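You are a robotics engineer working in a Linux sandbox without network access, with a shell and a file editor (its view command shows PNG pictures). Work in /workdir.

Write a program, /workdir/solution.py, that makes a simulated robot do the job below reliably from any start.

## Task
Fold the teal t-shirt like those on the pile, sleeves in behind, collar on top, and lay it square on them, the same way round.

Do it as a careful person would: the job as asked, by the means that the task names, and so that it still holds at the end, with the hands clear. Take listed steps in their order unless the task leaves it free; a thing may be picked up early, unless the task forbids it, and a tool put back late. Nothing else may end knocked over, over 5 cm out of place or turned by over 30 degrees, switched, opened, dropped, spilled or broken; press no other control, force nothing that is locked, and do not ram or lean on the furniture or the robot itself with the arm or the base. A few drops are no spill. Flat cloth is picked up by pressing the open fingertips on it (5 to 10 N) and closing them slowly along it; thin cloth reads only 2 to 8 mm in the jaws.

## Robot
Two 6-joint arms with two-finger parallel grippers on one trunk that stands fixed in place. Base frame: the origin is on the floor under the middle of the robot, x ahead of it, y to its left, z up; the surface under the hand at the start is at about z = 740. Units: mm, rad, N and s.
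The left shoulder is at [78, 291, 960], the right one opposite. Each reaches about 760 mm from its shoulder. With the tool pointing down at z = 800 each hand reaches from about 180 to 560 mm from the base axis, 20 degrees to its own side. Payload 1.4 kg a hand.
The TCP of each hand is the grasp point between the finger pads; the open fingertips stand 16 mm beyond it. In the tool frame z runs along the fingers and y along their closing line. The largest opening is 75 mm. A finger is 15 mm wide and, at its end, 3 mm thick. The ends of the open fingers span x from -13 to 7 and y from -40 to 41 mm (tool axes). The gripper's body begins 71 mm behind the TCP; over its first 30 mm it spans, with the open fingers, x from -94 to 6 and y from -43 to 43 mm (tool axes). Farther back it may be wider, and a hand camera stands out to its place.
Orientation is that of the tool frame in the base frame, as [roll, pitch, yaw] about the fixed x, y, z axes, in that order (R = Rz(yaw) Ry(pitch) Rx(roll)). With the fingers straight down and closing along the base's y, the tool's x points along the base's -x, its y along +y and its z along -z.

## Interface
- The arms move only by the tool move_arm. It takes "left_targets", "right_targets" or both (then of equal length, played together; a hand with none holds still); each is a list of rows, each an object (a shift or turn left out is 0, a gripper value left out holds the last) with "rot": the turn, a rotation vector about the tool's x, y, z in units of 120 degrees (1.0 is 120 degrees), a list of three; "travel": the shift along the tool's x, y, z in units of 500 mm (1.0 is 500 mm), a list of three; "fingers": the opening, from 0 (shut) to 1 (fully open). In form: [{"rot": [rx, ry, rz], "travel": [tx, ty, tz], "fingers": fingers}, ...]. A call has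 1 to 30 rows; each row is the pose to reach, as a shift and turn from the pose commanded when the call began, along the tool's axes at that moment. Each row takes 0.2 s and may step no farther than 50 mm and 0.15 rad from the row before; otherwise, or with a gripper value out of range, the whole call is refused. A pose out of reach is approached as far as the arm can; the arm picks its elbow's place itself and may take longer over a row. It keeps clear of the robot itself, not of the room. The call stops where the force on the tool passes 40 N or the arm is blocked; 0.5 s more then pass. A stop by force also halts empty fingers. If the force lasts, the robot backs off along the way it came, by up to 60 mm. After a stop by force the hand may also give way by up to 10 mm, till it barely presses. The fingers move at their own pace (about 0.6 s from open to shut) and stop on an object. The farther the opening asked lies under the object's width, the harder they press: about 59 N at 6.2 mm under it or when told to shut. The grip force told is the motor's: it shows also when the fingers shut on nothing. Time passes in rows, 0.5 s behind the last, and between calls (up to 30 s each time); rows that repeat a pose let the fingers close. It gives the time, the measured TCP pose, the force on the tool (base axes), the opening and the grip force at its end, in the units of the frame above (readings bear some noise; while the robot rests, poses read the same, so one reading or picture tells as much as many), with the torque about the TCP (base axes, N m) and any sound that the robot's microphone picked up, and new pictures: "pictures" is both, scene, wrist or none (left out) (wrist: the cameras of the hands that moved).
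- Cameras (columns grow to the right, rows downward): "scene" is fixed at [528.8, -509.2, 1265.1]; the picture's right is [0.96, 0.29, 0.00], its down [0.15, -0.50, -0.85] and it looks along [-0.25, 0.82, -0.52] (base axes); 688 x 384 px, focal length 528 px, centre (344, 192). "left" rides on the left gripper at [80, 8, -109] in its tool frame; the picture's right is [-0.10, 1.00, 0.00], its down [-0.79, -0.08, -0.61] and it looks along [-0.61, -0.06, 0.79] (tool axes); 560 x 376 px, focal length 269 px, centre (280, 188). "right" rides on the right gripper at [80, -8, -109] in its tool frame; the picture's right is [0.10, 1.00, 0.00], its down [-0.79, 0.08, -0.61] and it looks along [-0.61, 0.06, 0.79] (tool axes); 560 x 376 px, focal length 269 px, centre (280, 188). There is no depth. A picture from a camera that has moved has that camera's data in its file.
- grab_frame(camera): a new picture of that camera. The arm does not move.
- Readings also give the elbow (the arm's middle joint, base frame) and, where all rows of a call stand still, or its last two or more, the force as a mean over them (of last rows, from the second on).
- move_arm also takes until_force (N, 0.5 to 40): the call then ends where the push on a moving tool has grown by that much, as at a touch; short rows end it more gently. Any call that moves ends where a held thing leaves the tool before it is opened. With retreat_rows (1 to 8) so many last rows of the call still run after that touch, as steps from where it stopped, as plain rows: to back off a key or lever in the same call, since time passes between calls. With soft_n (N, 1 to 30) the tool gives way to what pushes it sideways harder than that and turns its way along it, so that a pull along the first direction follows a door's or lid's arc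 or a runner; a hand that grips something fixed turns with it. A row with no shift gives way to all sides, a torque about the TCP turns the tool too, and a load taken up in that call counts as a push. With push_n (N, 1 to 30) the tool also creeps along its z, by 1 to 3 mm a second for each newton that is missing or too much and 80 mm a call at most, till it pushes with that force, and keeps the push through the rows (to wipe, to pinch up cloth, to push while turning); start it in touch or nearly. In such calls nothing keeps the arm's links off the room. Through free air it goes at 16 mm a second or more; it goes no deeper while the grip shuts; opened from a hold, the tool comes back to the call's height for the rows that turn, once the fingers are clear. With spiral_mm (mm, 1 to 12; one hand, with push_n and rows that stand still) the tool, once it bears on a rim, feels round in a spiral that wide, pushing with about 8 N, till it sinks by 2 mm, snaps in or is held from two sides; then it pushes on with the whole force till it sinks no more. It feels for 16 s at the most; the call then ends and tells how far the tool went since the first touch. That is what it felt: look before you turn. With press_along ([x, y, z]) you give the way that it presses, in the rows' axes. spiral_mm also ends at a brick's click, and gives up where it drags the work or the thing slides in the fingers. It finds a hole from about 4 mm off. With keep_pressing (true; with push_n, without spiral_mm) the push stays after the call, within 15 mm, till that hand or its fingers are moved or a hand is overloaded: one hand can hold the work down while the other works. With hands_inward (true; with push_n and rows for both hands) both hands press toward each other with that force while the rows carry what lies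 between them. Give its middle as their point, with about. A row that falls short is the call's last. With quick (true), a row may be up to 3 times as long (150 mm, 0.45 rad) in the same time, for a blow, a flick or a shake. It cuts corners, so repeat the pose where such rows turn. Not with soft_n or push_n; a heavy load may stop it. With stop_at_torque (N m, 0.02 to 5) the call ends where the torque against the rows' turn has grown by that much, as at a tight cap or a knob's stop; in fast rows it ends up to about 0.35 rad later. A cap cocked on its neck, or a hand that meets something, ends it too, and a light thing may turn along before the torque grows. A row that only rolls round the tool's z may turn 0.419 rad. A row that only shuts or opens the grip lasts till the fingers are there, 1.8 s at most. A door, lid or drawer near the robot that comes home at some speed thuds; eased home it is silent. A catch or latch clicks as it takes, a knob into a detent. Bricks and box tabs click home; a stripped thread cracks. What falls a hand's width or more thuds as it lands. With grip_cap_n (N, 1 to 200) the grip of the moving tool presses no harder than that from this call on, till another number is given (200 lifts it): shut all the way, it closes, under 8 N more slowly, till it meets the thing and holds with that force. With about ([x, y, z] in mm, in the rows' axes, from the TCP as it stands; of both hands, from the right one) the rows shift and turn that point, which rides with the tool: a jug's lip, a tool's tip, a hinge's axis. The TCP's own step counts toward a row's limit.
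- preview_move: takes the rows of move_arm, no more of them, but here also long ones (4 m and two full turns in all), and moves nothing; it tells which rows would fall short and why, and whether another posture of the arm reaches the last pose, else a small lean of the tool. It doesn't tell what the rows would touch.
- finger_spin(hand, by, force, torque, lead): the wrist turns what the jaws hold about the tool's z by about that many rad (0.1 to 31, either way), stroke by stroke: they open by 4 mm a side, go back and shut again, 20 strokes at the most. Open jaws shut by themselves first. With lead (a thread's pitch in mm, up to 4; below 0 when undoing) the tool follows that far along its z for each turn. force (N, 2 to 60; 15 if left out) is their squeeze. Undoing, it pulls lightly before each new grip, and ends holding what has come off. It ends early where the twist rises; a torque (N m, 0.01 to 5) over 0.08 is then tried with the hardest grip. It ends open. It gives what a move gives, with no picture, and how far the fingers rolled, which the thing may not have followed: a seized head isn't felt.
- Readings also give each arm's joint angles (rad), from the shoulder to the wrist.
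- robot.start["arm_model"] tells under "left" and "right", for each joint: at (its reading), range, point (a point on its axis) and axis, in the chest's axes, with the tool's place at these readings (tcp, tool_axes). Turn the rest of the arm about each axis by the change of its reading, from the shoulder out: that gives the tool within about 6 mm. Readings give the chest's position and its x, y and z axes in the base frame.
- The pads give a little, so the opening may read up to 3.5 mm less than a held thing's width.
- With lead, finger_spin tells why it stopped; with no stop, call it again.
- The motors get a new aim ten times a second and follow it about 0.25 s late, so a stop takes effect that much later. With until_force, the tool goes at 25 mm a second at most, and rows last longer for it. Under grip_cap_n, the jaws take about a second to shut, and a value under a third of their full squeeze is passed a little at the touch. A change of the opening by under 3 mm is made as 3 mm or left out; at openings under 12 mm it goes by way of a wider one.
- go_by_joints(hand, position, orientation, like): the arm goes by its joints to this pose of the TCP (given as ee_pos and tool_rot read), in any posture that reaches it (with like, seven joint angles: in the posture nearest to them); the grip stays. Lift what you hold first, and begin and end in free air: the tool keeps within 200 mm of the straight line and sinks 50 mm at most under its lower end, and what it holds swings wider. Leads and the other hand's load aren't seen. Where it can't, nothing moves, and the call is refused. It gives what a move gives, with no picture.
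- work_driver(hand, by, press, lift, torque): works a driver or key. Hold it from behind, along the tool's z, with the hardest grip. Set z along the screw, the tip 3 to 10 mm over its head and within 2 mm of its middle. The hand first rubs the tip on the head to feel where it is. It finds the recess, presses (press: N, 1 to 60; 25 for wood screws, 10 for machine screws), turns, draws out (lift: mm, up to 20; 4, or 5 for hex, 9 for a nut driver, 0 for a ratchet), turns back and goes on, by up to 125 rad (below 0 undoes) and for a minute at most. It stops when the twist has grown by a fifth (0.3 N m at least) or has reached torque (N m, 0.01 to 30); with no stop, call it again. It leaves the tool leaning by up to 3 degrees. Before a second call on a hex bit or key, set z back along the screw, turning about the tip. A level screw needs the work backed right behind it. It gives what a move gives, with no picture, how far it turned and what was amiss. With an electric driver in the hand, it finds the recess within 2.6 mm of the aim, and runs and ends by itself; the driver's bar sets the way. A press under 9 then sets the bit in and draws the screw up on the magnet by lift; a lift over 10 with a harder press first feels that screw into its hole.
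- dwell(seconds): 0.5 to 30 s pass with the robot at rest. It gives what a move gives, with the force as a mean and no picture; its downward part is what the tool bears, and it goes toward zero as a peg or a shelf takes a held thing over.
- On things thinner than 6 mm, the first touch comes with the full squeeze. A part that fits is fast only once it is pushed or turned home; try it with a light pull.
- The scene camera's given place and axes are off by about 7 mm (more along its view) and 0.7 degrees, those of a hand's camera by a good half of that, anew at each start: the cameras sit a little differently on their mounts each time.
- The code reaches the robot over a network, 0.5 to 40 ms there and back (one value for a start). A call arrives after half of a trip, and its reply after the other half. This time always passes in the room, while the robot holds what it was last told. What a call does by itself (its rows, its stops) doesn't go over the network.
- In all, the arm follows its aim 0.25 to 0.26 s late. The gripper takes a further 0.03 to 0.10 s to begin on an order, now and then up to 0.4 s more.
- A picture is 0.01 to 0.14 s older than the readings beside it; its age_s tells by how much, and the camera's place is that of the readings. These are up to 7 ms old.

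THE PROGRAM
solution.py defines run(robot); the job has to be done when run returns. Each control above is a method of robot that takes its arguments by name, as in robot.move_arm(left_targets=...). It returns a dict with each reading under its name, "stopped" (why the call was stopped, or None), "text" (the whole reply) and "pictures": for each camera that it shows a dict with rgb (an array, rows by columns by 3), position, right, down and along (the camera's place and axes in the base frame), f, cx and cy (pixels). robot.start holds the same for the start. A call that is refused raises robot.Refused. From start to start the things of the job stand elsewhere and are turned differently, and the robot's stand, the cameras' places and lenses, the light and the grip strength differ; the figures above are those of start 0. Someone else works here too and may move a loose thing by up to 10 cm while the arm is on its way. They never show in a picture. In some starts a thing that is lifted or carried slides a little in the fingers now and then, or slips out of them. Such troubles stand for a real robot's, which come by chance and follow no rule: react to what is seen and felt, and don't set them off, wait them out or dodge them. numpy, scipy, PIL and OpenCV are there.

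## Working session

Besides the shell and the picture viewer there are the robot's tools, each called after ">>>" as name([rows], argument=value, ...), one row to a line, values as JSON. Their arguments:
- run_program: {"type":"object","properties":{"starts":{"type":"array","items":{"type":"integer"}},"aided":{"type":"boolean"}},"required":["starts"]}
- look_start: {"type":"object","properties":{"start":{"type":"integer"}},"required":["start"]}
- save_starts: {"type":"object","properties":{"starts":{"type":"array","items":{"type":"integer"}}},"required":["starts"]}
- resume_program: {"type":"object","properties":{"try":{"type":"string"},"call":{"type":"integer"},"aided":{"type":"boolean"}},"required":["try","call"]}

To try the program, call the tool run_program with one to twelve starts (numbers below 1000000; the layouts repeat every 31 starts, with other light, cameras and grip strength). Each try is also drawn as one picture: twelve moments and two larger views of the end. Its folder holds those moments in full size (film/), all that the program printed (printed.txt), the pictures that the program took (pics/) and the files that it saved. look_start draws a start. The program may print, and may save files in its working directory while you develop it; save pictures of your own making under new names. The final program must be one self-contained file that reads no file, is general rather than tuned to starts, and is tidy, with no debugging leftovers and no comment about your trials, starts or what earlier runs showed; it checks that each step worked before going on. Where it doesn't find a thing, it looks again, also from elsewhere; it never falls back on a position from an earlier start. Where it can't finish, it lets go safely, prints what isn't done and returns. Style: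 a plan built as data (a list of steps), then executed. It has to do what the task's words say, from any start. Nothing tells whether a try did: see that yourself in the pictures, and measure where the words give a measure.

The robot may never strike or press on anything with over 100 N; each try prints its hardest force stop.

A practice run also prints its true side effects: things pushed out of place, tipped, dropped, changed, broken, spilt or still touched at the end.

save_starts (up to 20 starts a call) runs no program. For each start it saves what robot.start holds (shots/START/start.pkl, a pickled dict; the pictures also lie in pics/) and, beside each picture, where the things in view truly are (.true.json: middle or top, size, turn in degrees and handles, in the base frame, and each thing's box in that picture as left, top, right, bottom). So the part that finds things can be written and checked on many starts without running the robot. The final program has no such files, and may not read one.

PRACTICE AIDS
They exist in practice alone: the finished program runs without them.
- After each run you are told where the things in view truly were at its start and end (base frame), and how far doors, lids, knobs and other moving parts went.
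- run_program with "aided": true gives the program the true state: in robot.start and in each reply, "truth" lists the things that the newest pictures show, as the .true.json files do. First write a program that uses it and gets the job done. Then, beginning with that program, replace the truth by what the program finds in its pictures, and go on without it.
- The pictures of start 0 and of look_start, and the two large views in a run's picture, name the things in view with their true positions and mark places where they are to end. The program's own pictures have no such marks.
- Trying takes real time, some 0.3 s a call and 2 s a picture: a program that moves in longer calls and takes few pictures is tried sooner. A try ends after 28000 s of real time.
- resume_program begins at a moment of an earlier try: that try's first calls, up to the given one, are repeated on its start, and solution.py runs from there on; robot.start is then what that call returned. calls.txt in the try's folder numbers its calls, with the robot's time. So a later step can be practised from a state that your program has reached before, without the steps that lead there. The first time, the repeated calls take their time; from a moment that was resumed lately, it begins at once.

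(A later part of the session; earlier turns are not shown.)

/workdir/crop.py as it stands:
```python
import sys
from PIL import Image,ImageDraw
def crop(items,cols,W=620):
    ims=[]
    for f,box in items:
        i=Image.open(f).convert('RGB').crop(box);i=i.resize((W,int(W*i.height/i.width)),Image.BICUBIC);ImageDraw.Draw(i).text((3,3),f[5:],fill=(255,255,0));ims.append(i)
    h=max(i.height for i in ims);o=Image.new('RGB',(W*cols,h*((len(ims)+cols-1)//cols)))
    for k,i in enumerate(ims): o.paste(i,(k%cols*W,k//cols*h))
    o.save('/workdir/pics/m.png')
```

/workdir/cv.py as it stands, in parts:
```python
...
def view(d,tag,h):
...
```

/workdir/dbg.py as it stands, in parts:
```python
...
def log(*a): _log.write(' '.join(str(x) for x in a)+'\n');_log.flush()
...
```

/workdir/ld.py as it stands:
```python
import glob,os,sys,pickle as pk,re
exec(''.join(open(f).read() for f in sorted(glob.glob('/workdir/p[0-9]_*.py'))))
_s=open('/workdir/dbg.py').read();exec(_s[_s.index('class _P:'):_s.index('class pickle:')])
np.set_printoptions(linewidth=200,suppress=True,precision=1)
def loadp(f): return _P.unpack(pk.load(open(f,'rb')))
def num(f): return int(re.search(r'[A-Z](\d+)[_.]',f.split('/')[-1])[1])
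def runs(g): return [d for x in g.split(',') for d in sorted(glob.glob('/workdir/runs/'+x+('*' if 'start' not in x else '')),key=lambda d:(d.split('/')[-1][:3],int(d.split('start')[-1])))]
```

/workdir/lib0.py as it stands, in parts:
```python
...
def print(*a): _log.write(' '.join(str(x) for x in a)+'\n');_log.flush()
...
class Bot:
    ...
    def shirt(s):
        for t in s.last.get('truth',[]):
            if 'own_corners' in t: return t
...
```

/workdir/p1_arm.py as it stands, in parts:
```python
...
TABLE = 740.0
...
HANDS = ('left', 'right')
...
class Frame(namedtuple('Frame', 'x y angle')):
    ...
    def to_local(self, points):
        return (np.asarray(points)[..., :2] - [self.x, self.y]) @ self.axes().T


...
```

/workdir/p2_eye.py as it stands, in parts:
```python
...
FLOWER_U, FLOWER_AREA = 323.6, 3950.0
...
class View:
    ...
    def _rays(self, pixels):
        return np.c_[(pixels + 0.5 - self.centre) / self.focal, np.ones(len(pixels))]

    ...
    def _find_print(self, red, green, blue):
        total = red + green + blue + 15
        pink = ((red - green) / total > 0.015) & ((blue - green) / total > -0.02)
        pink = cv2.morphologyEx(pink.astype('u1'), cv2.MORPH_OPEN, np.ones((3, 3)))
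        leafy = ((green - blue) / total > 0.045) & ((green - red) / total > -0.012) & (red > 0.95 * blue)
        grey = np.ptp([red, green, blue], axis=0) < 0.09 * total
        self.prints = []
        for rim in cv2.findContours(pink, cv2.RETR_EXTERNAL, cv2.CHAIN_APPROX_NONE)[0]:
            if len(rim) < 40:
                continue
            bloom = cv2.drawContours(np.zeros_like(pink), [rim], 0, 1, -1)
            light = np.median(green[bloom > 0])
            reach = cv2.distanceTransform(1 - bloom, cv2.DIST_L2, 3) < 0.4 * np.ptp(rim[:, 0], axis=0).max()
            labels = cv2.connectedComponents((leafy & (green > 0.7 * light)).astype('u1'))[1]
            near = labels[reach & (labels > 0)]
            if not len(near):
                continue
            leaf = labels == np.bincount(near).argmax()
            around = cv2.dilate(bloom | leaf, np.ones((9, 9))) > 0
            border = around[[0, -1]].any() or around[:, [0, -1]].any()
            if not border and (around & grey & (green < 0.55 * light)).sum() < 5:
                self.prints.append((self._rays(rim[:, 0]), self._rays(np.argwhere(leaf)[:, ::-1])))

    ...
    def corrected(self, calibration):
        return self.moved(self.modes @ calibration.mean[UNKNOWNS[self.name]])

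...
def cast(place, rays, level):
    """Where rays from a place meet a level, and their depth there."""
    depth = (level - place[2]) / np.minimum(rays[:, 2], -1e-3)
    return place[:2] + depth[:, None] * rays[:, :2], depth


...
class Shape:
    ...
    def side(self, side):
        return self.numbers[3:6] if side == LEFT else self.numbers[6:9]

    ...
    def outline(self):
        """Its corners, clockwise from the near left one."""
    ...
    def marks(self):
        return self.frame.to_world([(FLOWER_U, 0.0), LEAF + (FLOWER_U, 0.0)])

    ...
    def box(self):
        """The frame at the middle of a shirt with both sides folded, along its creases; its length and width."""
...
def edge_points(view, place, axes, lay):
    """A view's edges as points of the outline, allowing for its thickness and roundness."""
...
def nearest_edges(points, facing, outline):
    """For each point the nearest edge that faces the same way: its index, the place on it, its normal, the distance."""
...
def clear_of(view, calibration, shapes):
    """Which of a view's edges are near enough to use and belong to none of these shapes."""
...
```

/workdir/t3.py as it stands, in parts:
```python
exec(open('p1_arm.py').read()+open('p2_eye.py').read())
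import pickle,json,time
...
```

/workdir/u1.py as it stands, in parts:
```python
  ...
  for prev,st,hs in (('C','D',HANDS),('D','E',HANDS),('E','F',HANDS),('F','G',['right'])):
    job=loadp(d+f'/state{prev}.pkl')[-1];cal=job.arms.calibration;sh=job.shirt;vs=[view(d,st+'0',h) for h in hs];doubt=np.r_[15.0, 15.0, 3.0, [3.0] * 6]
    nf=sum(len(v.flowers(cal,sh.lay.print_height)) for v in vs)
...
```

View /workdir/pics/m.png

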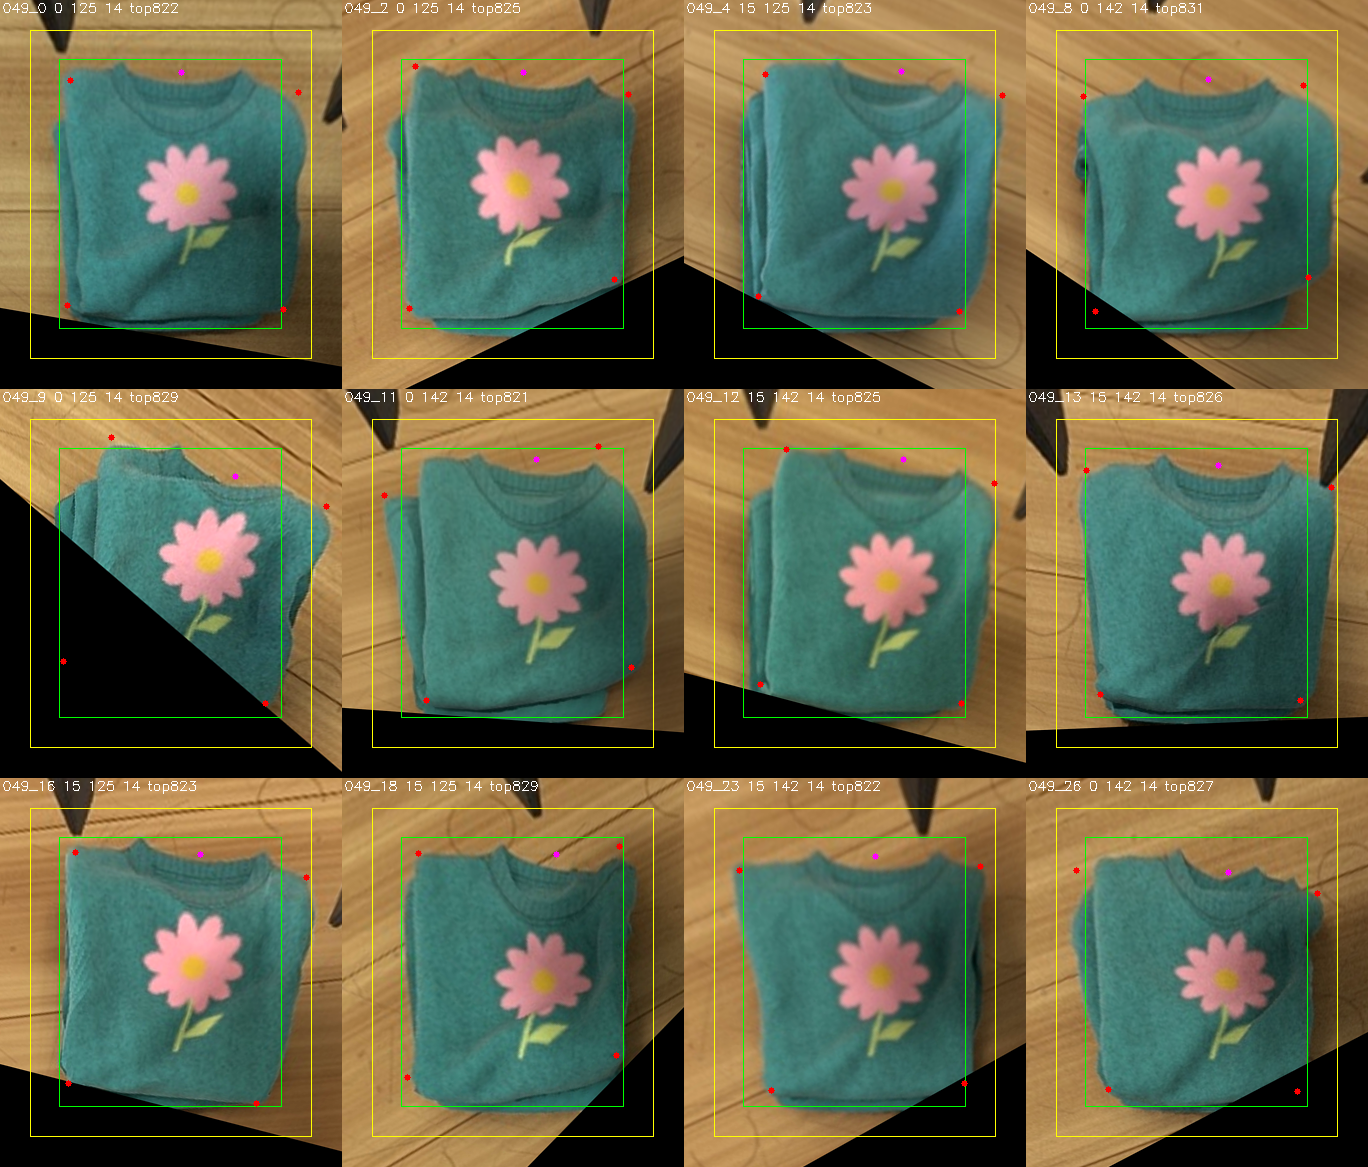

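```bash
cd /workdir && ls runs/049_start4 | tr '\n' ' ' | cut -c1-1500; echo; ls runs/049_start4/pics | tail -12; cat sq.py; cat cv.py; cat ft.py; cat tv.py
```

```text
A0_left.jpg A0_right.jpg A0_scene.jpg A1_left.jpg A1_right.jpg A1_scene.jpg A2_left.jpg A2_right.jpg A2_scene.jpg B0_right.jpg B0_scene.jpg B1_right.jpg B1_scene.jpg B2_right.jpg B2_scene.jpg D0_left.jpg D0_right.jpg D1_left.jpg D1_right.jpg D1_scene.jpg D2_left.jpg D2_right.jpg D2_scene.jpg D3_left.jpg D3_right.jpg D3_scene.jpg D4_left.jpg D4_right.jpg D4_scene.jpg E0_left.jpg E0_right.jpg E1_left.jpg E1_right.jpg E1_scene.jpg E2_left.jpg E2_right.jpg E2_scene.jpg E3_left.jpg E3_right.jpg E3_scene.jpg E4_left.jpg E4_right.jpg E4_scene.jpg F0_left.jpg F0_right.jpg F1_left.jpg F1_right.jpg F1_scene.jpg F2_left.jpg F2_right.jpg F2_scene.jpg F3_left.jpg F3_right.jpg F3_scene.jpg F4_left.jpg F4_right.jpg F4_scene.jpg F5_left.jpg F5_right.jpg F5_scene.jpg G0_right.jpg G10_right.jpg G10_scene.jpg G11_right.jpg G11_scene.jpg G1_right.jpg G1_scene.jpg G2_right.jpg G2_scene.jpg G3_right.jpg G3_scene.jpg G4_left.jpg G4_right.jpg G4_scene.jpg G5_left.jpg G5_right.jpg G5_scene.jpg G6_left.jpg G6_right.jpg G6_scene.jpg G7_left.jpg G7_right.jpg G7_scene.jpg G8_left.jpg G8_right.jpg G8_scene.jpg G9_right.jpg G9_scene.jpg S0_left.jpg S0_right.jpg S0_scene.jpg calls.txt film film.png fit_A1.pkl fit_A2.pkl fit_B0.pkl fit_B2.pkl fit_D0.pkl fit_D4.pkl fit_E4.pkl fit_F5.pkl fit_G11.pkl log.txt pics printed.txt solution.py stateA.pkl stateB.pkl stateC.pkl stateD.pkl stateE.pkl stateF.pkl stateG.pkl 

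067_right.json
067_right.png
067_scene.json
067_scene.png
068_right.json
068_right.png
068_scene.json
068_scene.png
069_right.json
069_right.png
069_scene.json
069_scene.png
from ld import *
from crop import crop
L=[]
for d in runs(sys.argv[1]):
    fs=sorted(glob.glob(d+'/G*_left.jpg'),key=num)[-5:];o=num(fs[0])
    L+=[(d[9:]+'/G%d_right.jpg'%(o-2),(130,0,430,200))]+[(f[9:],(150,30,430,217)) for f in fs[:3]+fs[4:]]
crop(L,5,340)
# close views of a step, rebuilt from pics/
from ld import *
import json
def mount(h):
    s=pk.load(open('/workdir/shots/0/start.pkl','rb'));p=s['pictures'][h];t,R=read_tool(s,h)
    return (np.array(p['position'])-t)@R,R.T@np.array([p[k] for k in('right','down','along')]).T
M={h:mount(h) for h in HANDS}
_idx={}
def view(d,tag,h):
    a=cv2.imread(f'{d}/{tag}_{h}.jpg')
    if (d,h) not in _idx: _idx[d,h]={f:cv2.resize(cv2.imread(f),(28,19),interpolation=cv2.INTER_AREA).astype(float) for f in glob.glob(f'{d}/pics/*_{h}.png')}
    b=cv2.resize(a,(28,19),interpolation=cv2.INTER_AREA);f=min(_idx[d,h],key=lambda f:abs(_idx[d,h][f]-b).mean())
    p=json.load(open(f[:-3]+'json'));p['rgb']=cv2.imread(f)[...,::-1]
    r={'pictures':{h:p}}
    if h!='scene':
        R=Rotation.from_matrix(np.array([p[k] for k in('right','down','along')]).T@M[h][1].T);r.update({h+'_ee_pos':p['position']-R.apply(M[h][0]),h+'_tool_rot':R.as_euler('xyz'),h+'_finger_gap':40})
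    v=View(h,r);v.rgb=p['rgb'];v.reply=r;return v
if __name__=='__main__':
  for d in runs('047,048'):
    job=loadp(d+'/stateE.pkl')[-1];cal=job.arms.calibration;sh=job.shirt;box,L,W=sh.box();o=''
    ls=open(d+'/log.txt').read().split('STEP F')[1].split('\n')
    i=[k for k,l in enumerate(ls) if '[F1]' in l][0]
    if 'g7' in ls[i]: continue
    P=lambda l:[np.array(x.split(','),float) for x in re.findall(r'\| [lr] (\S+)',l)]
    gaps=re.findall(r' g([\d.]+)',ls[i])
    for k,(h,sd) in enumerate(zip(HANDS,(1,-1))):
        v=view(d,'F0',h);pts,fac,rays,dep=edge_points(v,*v.corrected(cal),STRIP);uv=box.to_local(pts)
        down,shut=[sd*box.to_local(P(ls[j])[k])[1] for j in (i-1,i)];u=box.to_local(P(ls[i])[k])[0]
        m=(abs(uv[:,0]-u)<35)&(abs(sd*uv[:,1]-W/2)<25)
        e=np.median(sd*uv[m,1]) if m.sum() else np.nan
        o+=' | %s n%2d local-global %5.1f  inset down %5.1f shut %5.1f gap %s'%(h[0],m.sum(),e-W/2,e-down,e-shut,gaps[k])
    print(d[-11:],o)
from ld import *
for d in runs(sys.argv[1]):
  lg=open(d+'/log.txt').read();o=d[-11:]
  for st in sys.argv[2]:
    if not os.path.exists(d+f'/state{st}.pkl'): continue
    sh=loadp(d+f'/state{st}.pkl')[-1].shirt;fr,L,W=sh.box();t=re.findall(r'truth own (.*) ext (.*) neck (\S+) top (\S+) ',lg.split('END '+st)[0])[-1]
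    ext=fr.to_local(np.array(eval(t[1])));ext=ext[np.argsort(np.arctan2(ext[:,1],ext[:,0]))];own=fr.to_local(np.array(eval(t[0])));nk=fr.to_local(np.array(eval(t[2])))
    f=lambda a:' '.join('%4.0f,%4.0f'%tuple(p) for p in a)
    o+=' | %s %3.0fx%3.0f a%5.1f fl%5.1f ext %s hem %s neck %s top %s'%(st,L,W,fr.angle,sh.frame.angle-fr.angle,f(ext),f(own[:2]),f([nk]),t[3][:3])
  print(o)
from ld import *
def ortho(v,cal,im,fr,hu,hv,z,s):
    pl,ax=v.corrected(cal);U,V=np.meshgrid(np.arange(hu,-hu,-s),np.arange(hv,-hv,-s),indexing='ij');P=fr.to_world(np.stack([U,V],-1))
    d=(np.dstack([P,0*U+z])-pl)@ax;uv=d[...,:2]/d[...,2:]*v.focal+v.centre-.5
    return cv2.remap(im,uv[...,0].astype('f4'),uv[...,1].astype('f4'),cv2.INTER_CUBIC),V
def tile(d,st,s=1.3,H=250,k=-1):
    fs=sorted(glob.glob(f'{d}/fit_{st}*.pkl'),key=num)
    if not fs: return None
    f=fs[k];views,guess,cal,others,sh=loadp(f);n=num(f);two=len(sh.lay.folded)==2
    fr=sh.box()[0] if two else Frame(*sh.frame.at(225,-85*sum(sh.lay.folded))[:2],sh.frame.angle);hv=135 if two else 200 if sh.lay.folded else 280
    small=sh.numbers[3]>100
    if small: s=s*150/H;H=150
    last={v.name:v for v in views};o={c:ortho(v,cal,cv2.imread(f'{d}/{st}{n}_{c}.jpg'),fr,H,hv,TABLE+sh.lay.print_height*.8,s) for c,v in last.items() if c!='scene' and os.path.exists(f'{d}/{st}{n}_{c}.jpg')}
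    im=o['right'][0]
    if 'left' in o:
        L,V=o['left'];w=np.clip(.5+V/30,0,1)[...,None];L=L*(np.median(im,axis=(0,1))/np.median(L,axis=(0,1)));im=w*L+(1-w)*im
    im=np.ascontiguousarray(np.clip(im*(125/np.percentile(im[...,1],60)),0,255).astype('u1'))
    for u,v in fr.to_local(sh.outline()): cv2.circle(im,(int((hv-v)/s),int((H-u)/s)),2,(0,0,255),-1)
    cv2.putText(im,d.split('/')[-1].replace('start','')+' '+st+(' %.0fx%.0f'%sh.box()[1:] if two else ''),(2,12),0,.45,(255,255,255),1);return im
if __name__=='__main__':
    T=[t for d in runs(sys.argv[1]) for st in sys.argv[2] for t in [tile(d,st,float(sys.argv[3]) if len(sys.argv)>3 else 1.5)] if t is not None];rows=[[]]
    for t in T:
        if sum(x.shape[1] for x in rows[-1])+t.shape[1]>1700: rows.append([])
        rows[-1].append(t)
    h=min(t.shape[0] for t in T);rows=[np.hstack([t[:h] for t in r]) for r in rows];W=max(r.shape[1] for r in rows)
    cv2.imwrite('/workdir/pics/m.png',np.vstack([np.pad(r,((0,0),(0,W-r.shape[1]),(0,0))) for r in rows]))
```

```bash
cd /workdir && cat crop.py ld.py; python3 ft.py '049*' F; python3 - <<'E'
from ld import *
from crop import crop
L=[]
for s in (4,18,12,2):
    d='runs/049_start%d'%s
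    fs=sorted(glob.glob(d+'/G*_left.jpg'),key=num)[-5:];o=num(fs[0])
    L+=[('049_start%d/G%d_right.jpg'%(s,k),(0,0,560,376)) for k in (o-2,o-1,o,o+2)]
crop(L,4,420)
E
```

```text
import sys
from PIL import Image,ImageDraw
def crop(items,cols,W=620):
    ims=[]
    for f,box in items:
        i=Image.open(f).convert('RGB').crop(box);i=i.resize((W,int(W*i.height/i.width)),Image.BICUBIC);ImageDraw.Draw(i).text((3,3),f[5:],fill=(255,255,0));ims.append(i)
    h=max(i.height for i in ims);o=Image.new('RGB',(W*cols,h*((len(ims)+cols-1)//cols)))
    for k,i in enumerate(ims): o.paste(i,(k%cols*W,k//cols*h))
    o.save('/workdir/pics/m.png')
import glob,os,sys,pickle as pk,re
exec(''.join(open(f).read() for f in sorted(glob.glob('/workdir/p[0-9]_*.py'))))
_s=open('/workdir/dbg.py').read();exec(_s[_s.index('class _P:'):_s.index('class pickle:')])
np.set_printoptions(linewidth=200,suppress=True,precision=1)
def loadp(f): return _P.unpack(pk.load(open(f,'rb')))
def num(f): return int(re.search(r'[A-Z](\d+)[_.]',f.split('/')[-1])[1])
def runs(g): return [d for x in g.split(',') for d in sorted(glob.glob('/workdir/runs/'+x+('*' if 'start' not in x else '')),key=lambda d:(d.split('/')[-1][:3],int(d.split('start')[-1])))]
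/049_start0 | F 233x196 a -1.2 fl  0.8 ext -112, -88   96, -86   87, 105 -112,  83 hem   40,  43   63, -54 neck   99,  15 top 777
/049_start2 | F 233x192 a -0.2 fl  0.6 ext -106, -86   97, -85   90, 103 -113,  85 hem   25,  43   63, -58 neck  100,  14 top 777
/049_start4 | F 229x194 a  1.2 fl -1.5 ext -111, -88   90, -96   83, 100 -105,  86 hem   57,  49   52, -40 neck   94,  -8 top 776
/049_start8 | F 233x192 a -0.9 fl  1.5 ext -112, -90   89, -82   88,  92 -106,  92 hem   20,  24   33, -47 neck   94,   2 top 778
/049_start9 | F 238x185 a -3.0 fl -0.9 ext -113, -89  103, -89   93,  87 -111,  84 hem   29,  43   26, -49 neck  103, -10 top 779
049_start11 | F 233x194 a  7.0 fl  0.4 ext -106, -93   87,-100   97,  94 -106,  84 hem   81,  57   73, -51 neck  102,  -2 top 777
049_start12 | F 230x188 a  5.5 fl -0.9 ext -113, -84   89, -93   97,  87 -103,  88 hem   78,  38   32, -45 neck   99, -13 top 774
049_start13 | F 226x195 a  7.2 fl -0.8 ext -111, -88   78,-107   96,  83 -104,  81 hem   63,  49   46, -33 neck   95,   0 top 781
049_start16 | F 230x196 a  3.4 fl -0.4 ext -112, -83   96, -94   83, 104 -110,  80 hem   29,  43   25, -45 neck   99,  -4 top 776
049_start18 | F 231x186 a  7.0 fl -2.7 ext -112, -88   88, -96   96,  84  -96,  88 hem   77,  52   38, -39 neck   94, -25 top 777
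049_start23 | F 228x193 a  5.4 fl -0.1 ext -113, -82   87, -93   79, 107 -109,  83 hem   36,  35   48, -40 neck   93,  -2 top 777
049_start26 | F 231x189 a  9.7 fl -4.3 ext -119, -80   86, -97   92,  91 -100,  81 hem   49,  58   40, -29 neck   97, -15 top 782Traceback (most recent call last):
  File "<stdin>", line 8, in <module>
  File "/workdir/crop.py", line 6, in crop
    i=Image.open(f).convert('RGB').crop(box);i=i.resize((W,int(W*i.height/i.width)),Image.BICUBIC);ImageDraw.Draw(i).text((3,3),f[5:],fill=(255,255,0));ims.append(i)
      ~~~~~~~~~~^^^
    fp = builtins.open(filename, "rb")
FileNotFoundError: [Errno 2] No such file or directory: '049_start4/G2_right.jpg'
```

View /workdir/pics/m.png

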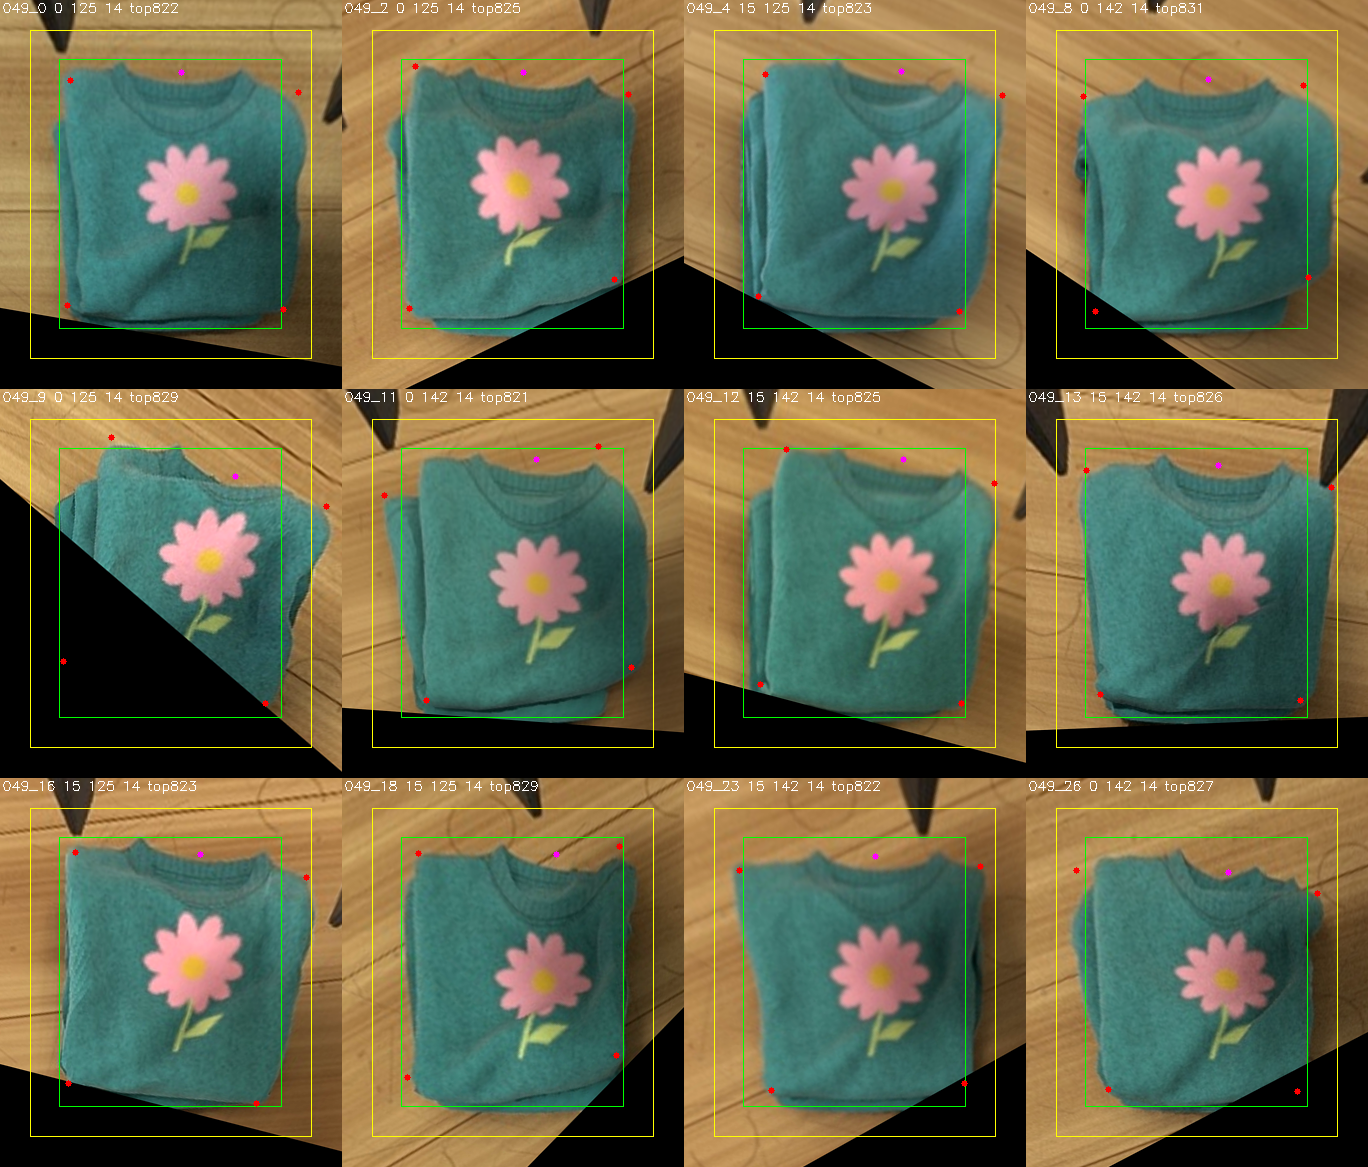

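```bash
cd /workdir && python3 - <<'E'
from ld import *
for d in runs('048,049'):
    try: C,D,E,F=[loadp(d+f'/state{s}.pkl')[-1] for s in 'CDEF']
    except Exception as e: continue
    s=D.first_side;lg=open(d+'/log.txt').read()
    t=re.findall(r'truth own (.*) ext (.*) neck (\S+) top (\S+) ',lg.split('END E')[0])[-1];fr=E.shirt.box()[0];nk=fr.to_local(np.array(eval(t[2])));ext=fr.to_local(np.array(eval(t[1])));far=ext[ext[:,0]>0];near=ext[ext[:,0]<0]
    t=re.findall(r'truth own (.*) ext (.*) neck (\S+) top (\S+) ',lg.split('END F')[0])[-1];fr=F.shirt.box()[0];nf=fr.to_local(np.array(eval(t[2])))
    print(d[-11:],'first','LR'[s<0],'C',np.round(C.shirt.numbers[:3]),'D',np.round(D.shirt.numbers[:3]),np.round(D.shirt.side(s)[1:]),'E',np.round(E.shirt.numbers[:3]),'1st',np.round(E.shirt.side(s)[1:]),'2nd',np.round(E.shirt.side(-s)[1:]),'box a %.1f'%E.shirt.box()[0].angle,'neck E %.0f F %.0f'%(nk[1],nf[1]),'true w near %.0f far %.0f'%(np.ptp(near[:,1]),np.ptp(far[:,1])))
E
python3 tv.py '049*' E 1.6
```

```text
/048_start4 first L C [ 244. -135.    8.] D [226.  26.  -1.] [79. 79.] E [221.  -8.   2.] 1st [99. 84.] 2nd [81. 80.] box a 1.3 neck E -11 F -8 true w near 182 far 169
/048_start8 first R C [204.  56.   9.] D [223. -36.   4.] [75. 80.] E [222.  -9.   1.] 1st [85. 88.] 2nd [93. 75.] box a -0.1 neck E 12 F 21 true w near 182 far 168
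/048_start9 first L C [ 220. -113.   -0.] D [222.  28.  -3.] [83. 82.] E [217.   3.  -2.] 1st [95. 89.] 2nd [85. 76.] box a -1.7 neck E -13 F -14 true w near 185 far 173
048_start16 first L C [ 278. -161.   32.] D [228.  67.   0.] [83. 78.] E [224.  37.   4.] 1st [92. 83.] 2nd [83. 89.] box a 2.9 neck E 0 F 2 true w near 183 far 178
/049_start0 first R C [230. -14.   8.] D [224. -33.   2.] [72. 80.] E [219.  -5.   1.] 1st [90. 90.] 2nd [87. 78.] box a 0.1 neck E 13 F 15 true w near 180 far 177
/049_start2 first R C [252. -31.  -7.] D [ 227. -101.   -0.] [89. 72.] E [220. -84.  -0.] 1st [95. 85.] 2nd [83. 82.] box a 0.6 neck E 6 F 14 true w near 180 far 177
/049_start4 first L C [ 244. -135.    8.] D [225.  30.  -1.] [82. 72.] E [222.  -9.   3.] 1st [106.  79.] 2nd [75. 84.] box a 0.2 neck E -0 F -8 true w near 183 far 170
/049_start8 first R C [203.  56.   9.] D [224. -35.   4.] [74. 76.] E [220. -10.   2.] 1st [85. 85.] 2nd [93. 81.] box a 0.9 neck E 6 F 2 true w near 180 far 168
/049_start9 first L C [ 220. -113.   -0.] D [223.  30.  -3.] [83. 79.] E [217.   5.  -2.] 1st [91. 88.] 2nd [85. 77.] box a -1.8 neck E -11 F -10 true w near 180 far 168
049_start11 first R C [207.  15.   3.] D [221. -25.   2.] [93. 77.] E [223.  -3.   2.] 1st [98. 89.] 2nd [82. 79.] box a 2.3 neck E 12 F -2 true w near 181 far 177
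049_start12 first L C [236. 126.  -0.] D [234. 155.  -1.] [67. 85.] E [239. 139.   1.] 1st [79. 82.] 2nd [97. 69.] box a 2.8 neck E -10 F -13 true w near 183 far 149
049_start13 first L C [259. -41.  23.] D [229. 138.  -1.] [81. 79.] E [224. 128.   0.] 1st [81. 87.] 2nd [100.  80.] box a 1.9 neck E 9 F 0 true w near 186 far 171
049_start16 first L C [ 276. -160.   31.] D [231.  64.   0.] [83. 80.] E [228.  27.   4.] 1st [102.  82.] 2nd [81. 86.] box a 2.8 neck E -1 F -4 true w near 185 far 177
049_start18 first L C [232. -19.  16.] D [225. 107.   0.] [90. 80.] E [223.  88.   2.] 1st [96. 83.] 2nd [85. 76.] box a 2.2 neck E -12 F -25 true w near 188 far 140
049_start23 first L C [234. -64.  15.] D [226.  64.  -1.] [85. 81.] E [225.  38.   3.] 1st [94. 75.] 2nd [79. 85.] box a 1.4 neck E 6 F -2 true w near 180 far 170
049_start26 first L C [253. -10.  22.] D [228. 161.   0.] [82. 78.] E [220. 142.   3.] 1st [87. 75.] 2nd [90. 72.] box a 3.2 neck E -3 F -15 true w near 187 far 160
```

View /workdir/pics/m.png

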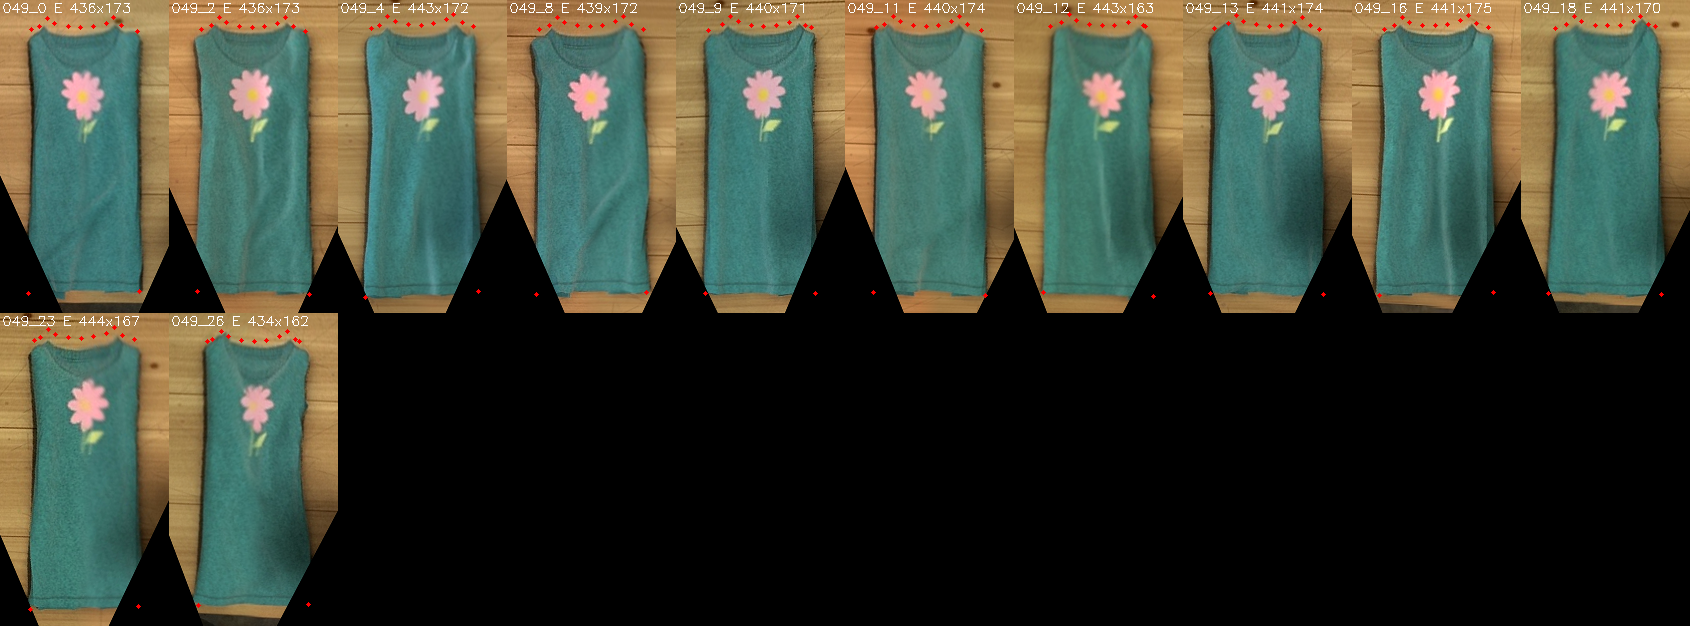

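```bash
cd /workdir && python3 - <<'E'
from ld import *
from crop import crop
L=[]
for s in (4,18,11):
    d='runs/049_start%d'%s
    fs=sorted(glob.glob(d+'/G*_left.jpg'),key=num)[-5:];o=num(fs[0])
    L+=[('runs/049_start%d/G%d_right.jpg'%(s,k),(0,0,560,376)) for k in (o-2,o-1,o,o+2)]
crop(L,4,420)
E
```

```text
(no output)
```

View /workdir/pics/m.png

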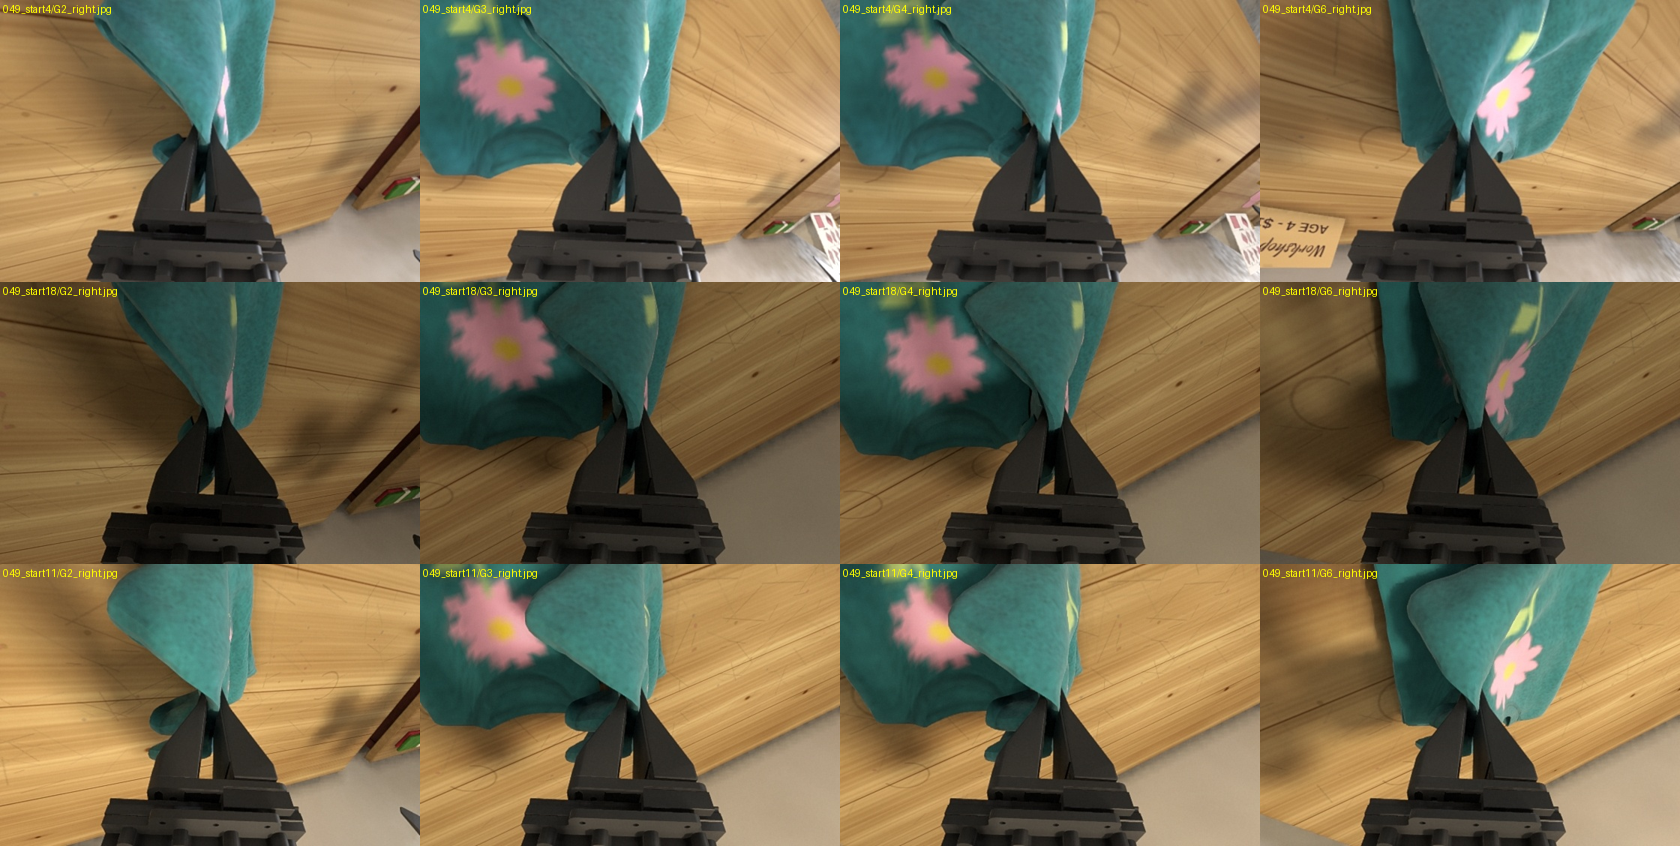

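```bash
cd /workdir && python3 - <<'E'
s=open('p2_eye.py').read()
s=s.replace("""        self.prints = []
        for rim in""","""        self.blooms, self.prints = [], []
        for rim in""")
s=s.replace("""            bloom = cv2.drawContours(np.zeros_like(pink), [rim], 0, 1, -1)
""","""            self.blooms.append(self._rays(rim[:, 0]))
            bloom = cv2.drawContours(np.zeros_like(pink), [rim], 0, 1, -1)
""")
s=s.replace("self.prints.append((self._rays(rim[:, 0]), self._rays(np.argwhere(leaf)[:, ::-1])))","self.prints.append((self.blooms[-1], self._rays(np.argwhere(leaf)[:, ::-1])))")
open('p2_eye.py','w').write(s)
E
cat > u2.py <<'E'
from cv import *
def bloomgap(views,shape,cal):
    o=[]
    for v in views:
        pl,ax=v.corrected(cal)
        for rim in v.blooms:
            p=cast(pl,rim@ax.T,TABLE+shape.lay.print_height)[0];a=cv2.contourArea(p.astype('f4'))/FLOWER_AREA
            if .3<a<1.6: o.append((round(a,2),round(np.linalg.norm(p-shape.marks()[0],axis=1).max())))
    return o
def edgegap(views,shape,cal,others):
    g=[]
    for v in views:
        p,f=edge_points(v,*v.corrected(cal),shape.lay)[:2];m=clear_of(v,cal,others);g.append(nearest_edges(p[m],f[m],shape.outline())[3])
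    g=np.concatenate(g);return len(g),round(np.median(g)) if len(g) else -1,round(np.percentile(g,75)) if len(g) else -1
for d in runs('049'):
    o=d[-11:]
    for st,prev,hs in(('D','C',HANDS),('E','D',HANDS),('F','E',HANDS),('G','F',['right'])):
        j=loadp(d+f'/state{prev}.pkl')[-1];vs=[view(d,st+'0',h) for h in hs]
        o+=' | %s %s %s'%(st,edgegap(vs,j.shirt,j.arms.calibration,[j.pile]),bloomgap(vs,j.shirt,j.arms.calibration))
    k=num(sorted(glob.glob(d+'/G*_left.jpg'),key=num)[-5])
    for n in(k-1,k): o+=' | P %s'%bloomgap([view(d,'G%d'%n,'right')],j.pile,j.arms.calibration)
    print(o.replace('np.float64','').replace(', ',','))
E
python3 u2.py
```

```text
/049_start0 | D (391,3,6) [(0.5,41)] | E (422,5,11) [(0.39,40)] | F (402,3,7) [(0.7,46),(1.1,56)] | G (167,7,13) [(1.05,48)] | P [(1.06,44)] | P [(1.02,43)]
/049_start2 | D (263,1,1) [(0.42,104),(0.52,443),(0.86,49)] | E (357,5,9) [(0.59,63)] | F (362,4,5) [(1.26,63),(0.8,46)] | G (177,6,15) [(1.13,54)] | P [(0.66,787),(1.06,45)] | P [(1.04,46)]
/049_start4 | D (289,1,4) [(0.45,44),(0.36,186)] | E (434,3,5) [(0.71,301),(0.66,42)] | F (407,4,6) [(1.34,64),(0.71,58)] | G (179,2,10) [(0.99,47)] | P [(0.84,872),(0.67,870),(0.95,678),(0.42,912),(0.79,463),(1.07,45)] | P [(0.42,842),(1.32,719),(0.99,701),(0.44,458),(0.34,601),(0.92,254),(1.05,43)]
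/049_start8 | D (381,1,4) [(0.53,42)] | E (440,5,8) [(0.56,54)] | F (369,6,7) [(0.51,697),(1.43,648),(1.24,68),(0.82,49)] | G (139,6,13) [(1.14,49)] | P [(0.94,41)] | P [(0.67,45)]
/049_start9 | D (372,2,8) [(0.42,43)] | E (416,2,6) [(0.5,44)] | F (382,2,3) [(1.09,54),(0.85,1217),(0.99,57)] | G (166,4,10) [(0.9,42)] | P [(1.05,43)] | P [(0.96,42)]
049_start11 | D (336,2,4) [(0.51,42)] | E (427,4,10) [(0.43,41)] | F (369,1,3) [(0.55,41),(1.41,76)] | G (137,2,8) [(0.99,46)] | P [(0.97,45)] | P [(0.69,45)]
049_start12 | D (396,2,4) [(0.57,46)] | E (375,3,6) [(0.64,38)] | F (326,2,5) [(0.59,60),(0.98,69)] | G (144,6,10) [(0.98,45)] | P [(0.94,44)] | P [(0.92,44)]
049_start13 | D (392,3,3) [(0.5,41)] | E (368,7,10) [(0.66,50)] | F (380,4,6) [(0.65,42)] | G (141,8,14) [(1.04,46)] | P [(1.08,46)] | P [(1.08,46)]
049_start16 | D (482,1,6) [(0.35,852),(0.66,43)] | E (416,4,10) [(0.42,41)] | F (383,4,5) [(1.18,61),(1.12,67)] | G (139,9,15) [(1.08,45)] | P [(1.14,45)] | P [(1.13,44)]
049_start18 | D (369,2,3) [(0.62,44)] | E (376,3,5) [(0.54,491),(0.54,42)] | F (368,4,9) [(1.19,65),(0.67,51)] | G (139,4,5) [(0.99,45)] | P [(1.0,51)] | P [(1.07,42)]
049_start23 | D (481,2,111) [(0.54,44)] | E (438,4,9) [(0.46,44)] | F (329,3,6) [(1.07,66),(1.46,73)] | G (114,7,10) [(1.13,49)] | P [(1.09,44)] | P [(1.1,44)]
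049_start26 | D (446,1,2) [(0.57,43)] | E (348,5,14) [(0.71,48)] | F (332,5,7) [(0.97,76),(1.03,95)] | G (156,3,9) [(1.02,44)] | P [(1.09,46)] | P [(1.02,45)]
```

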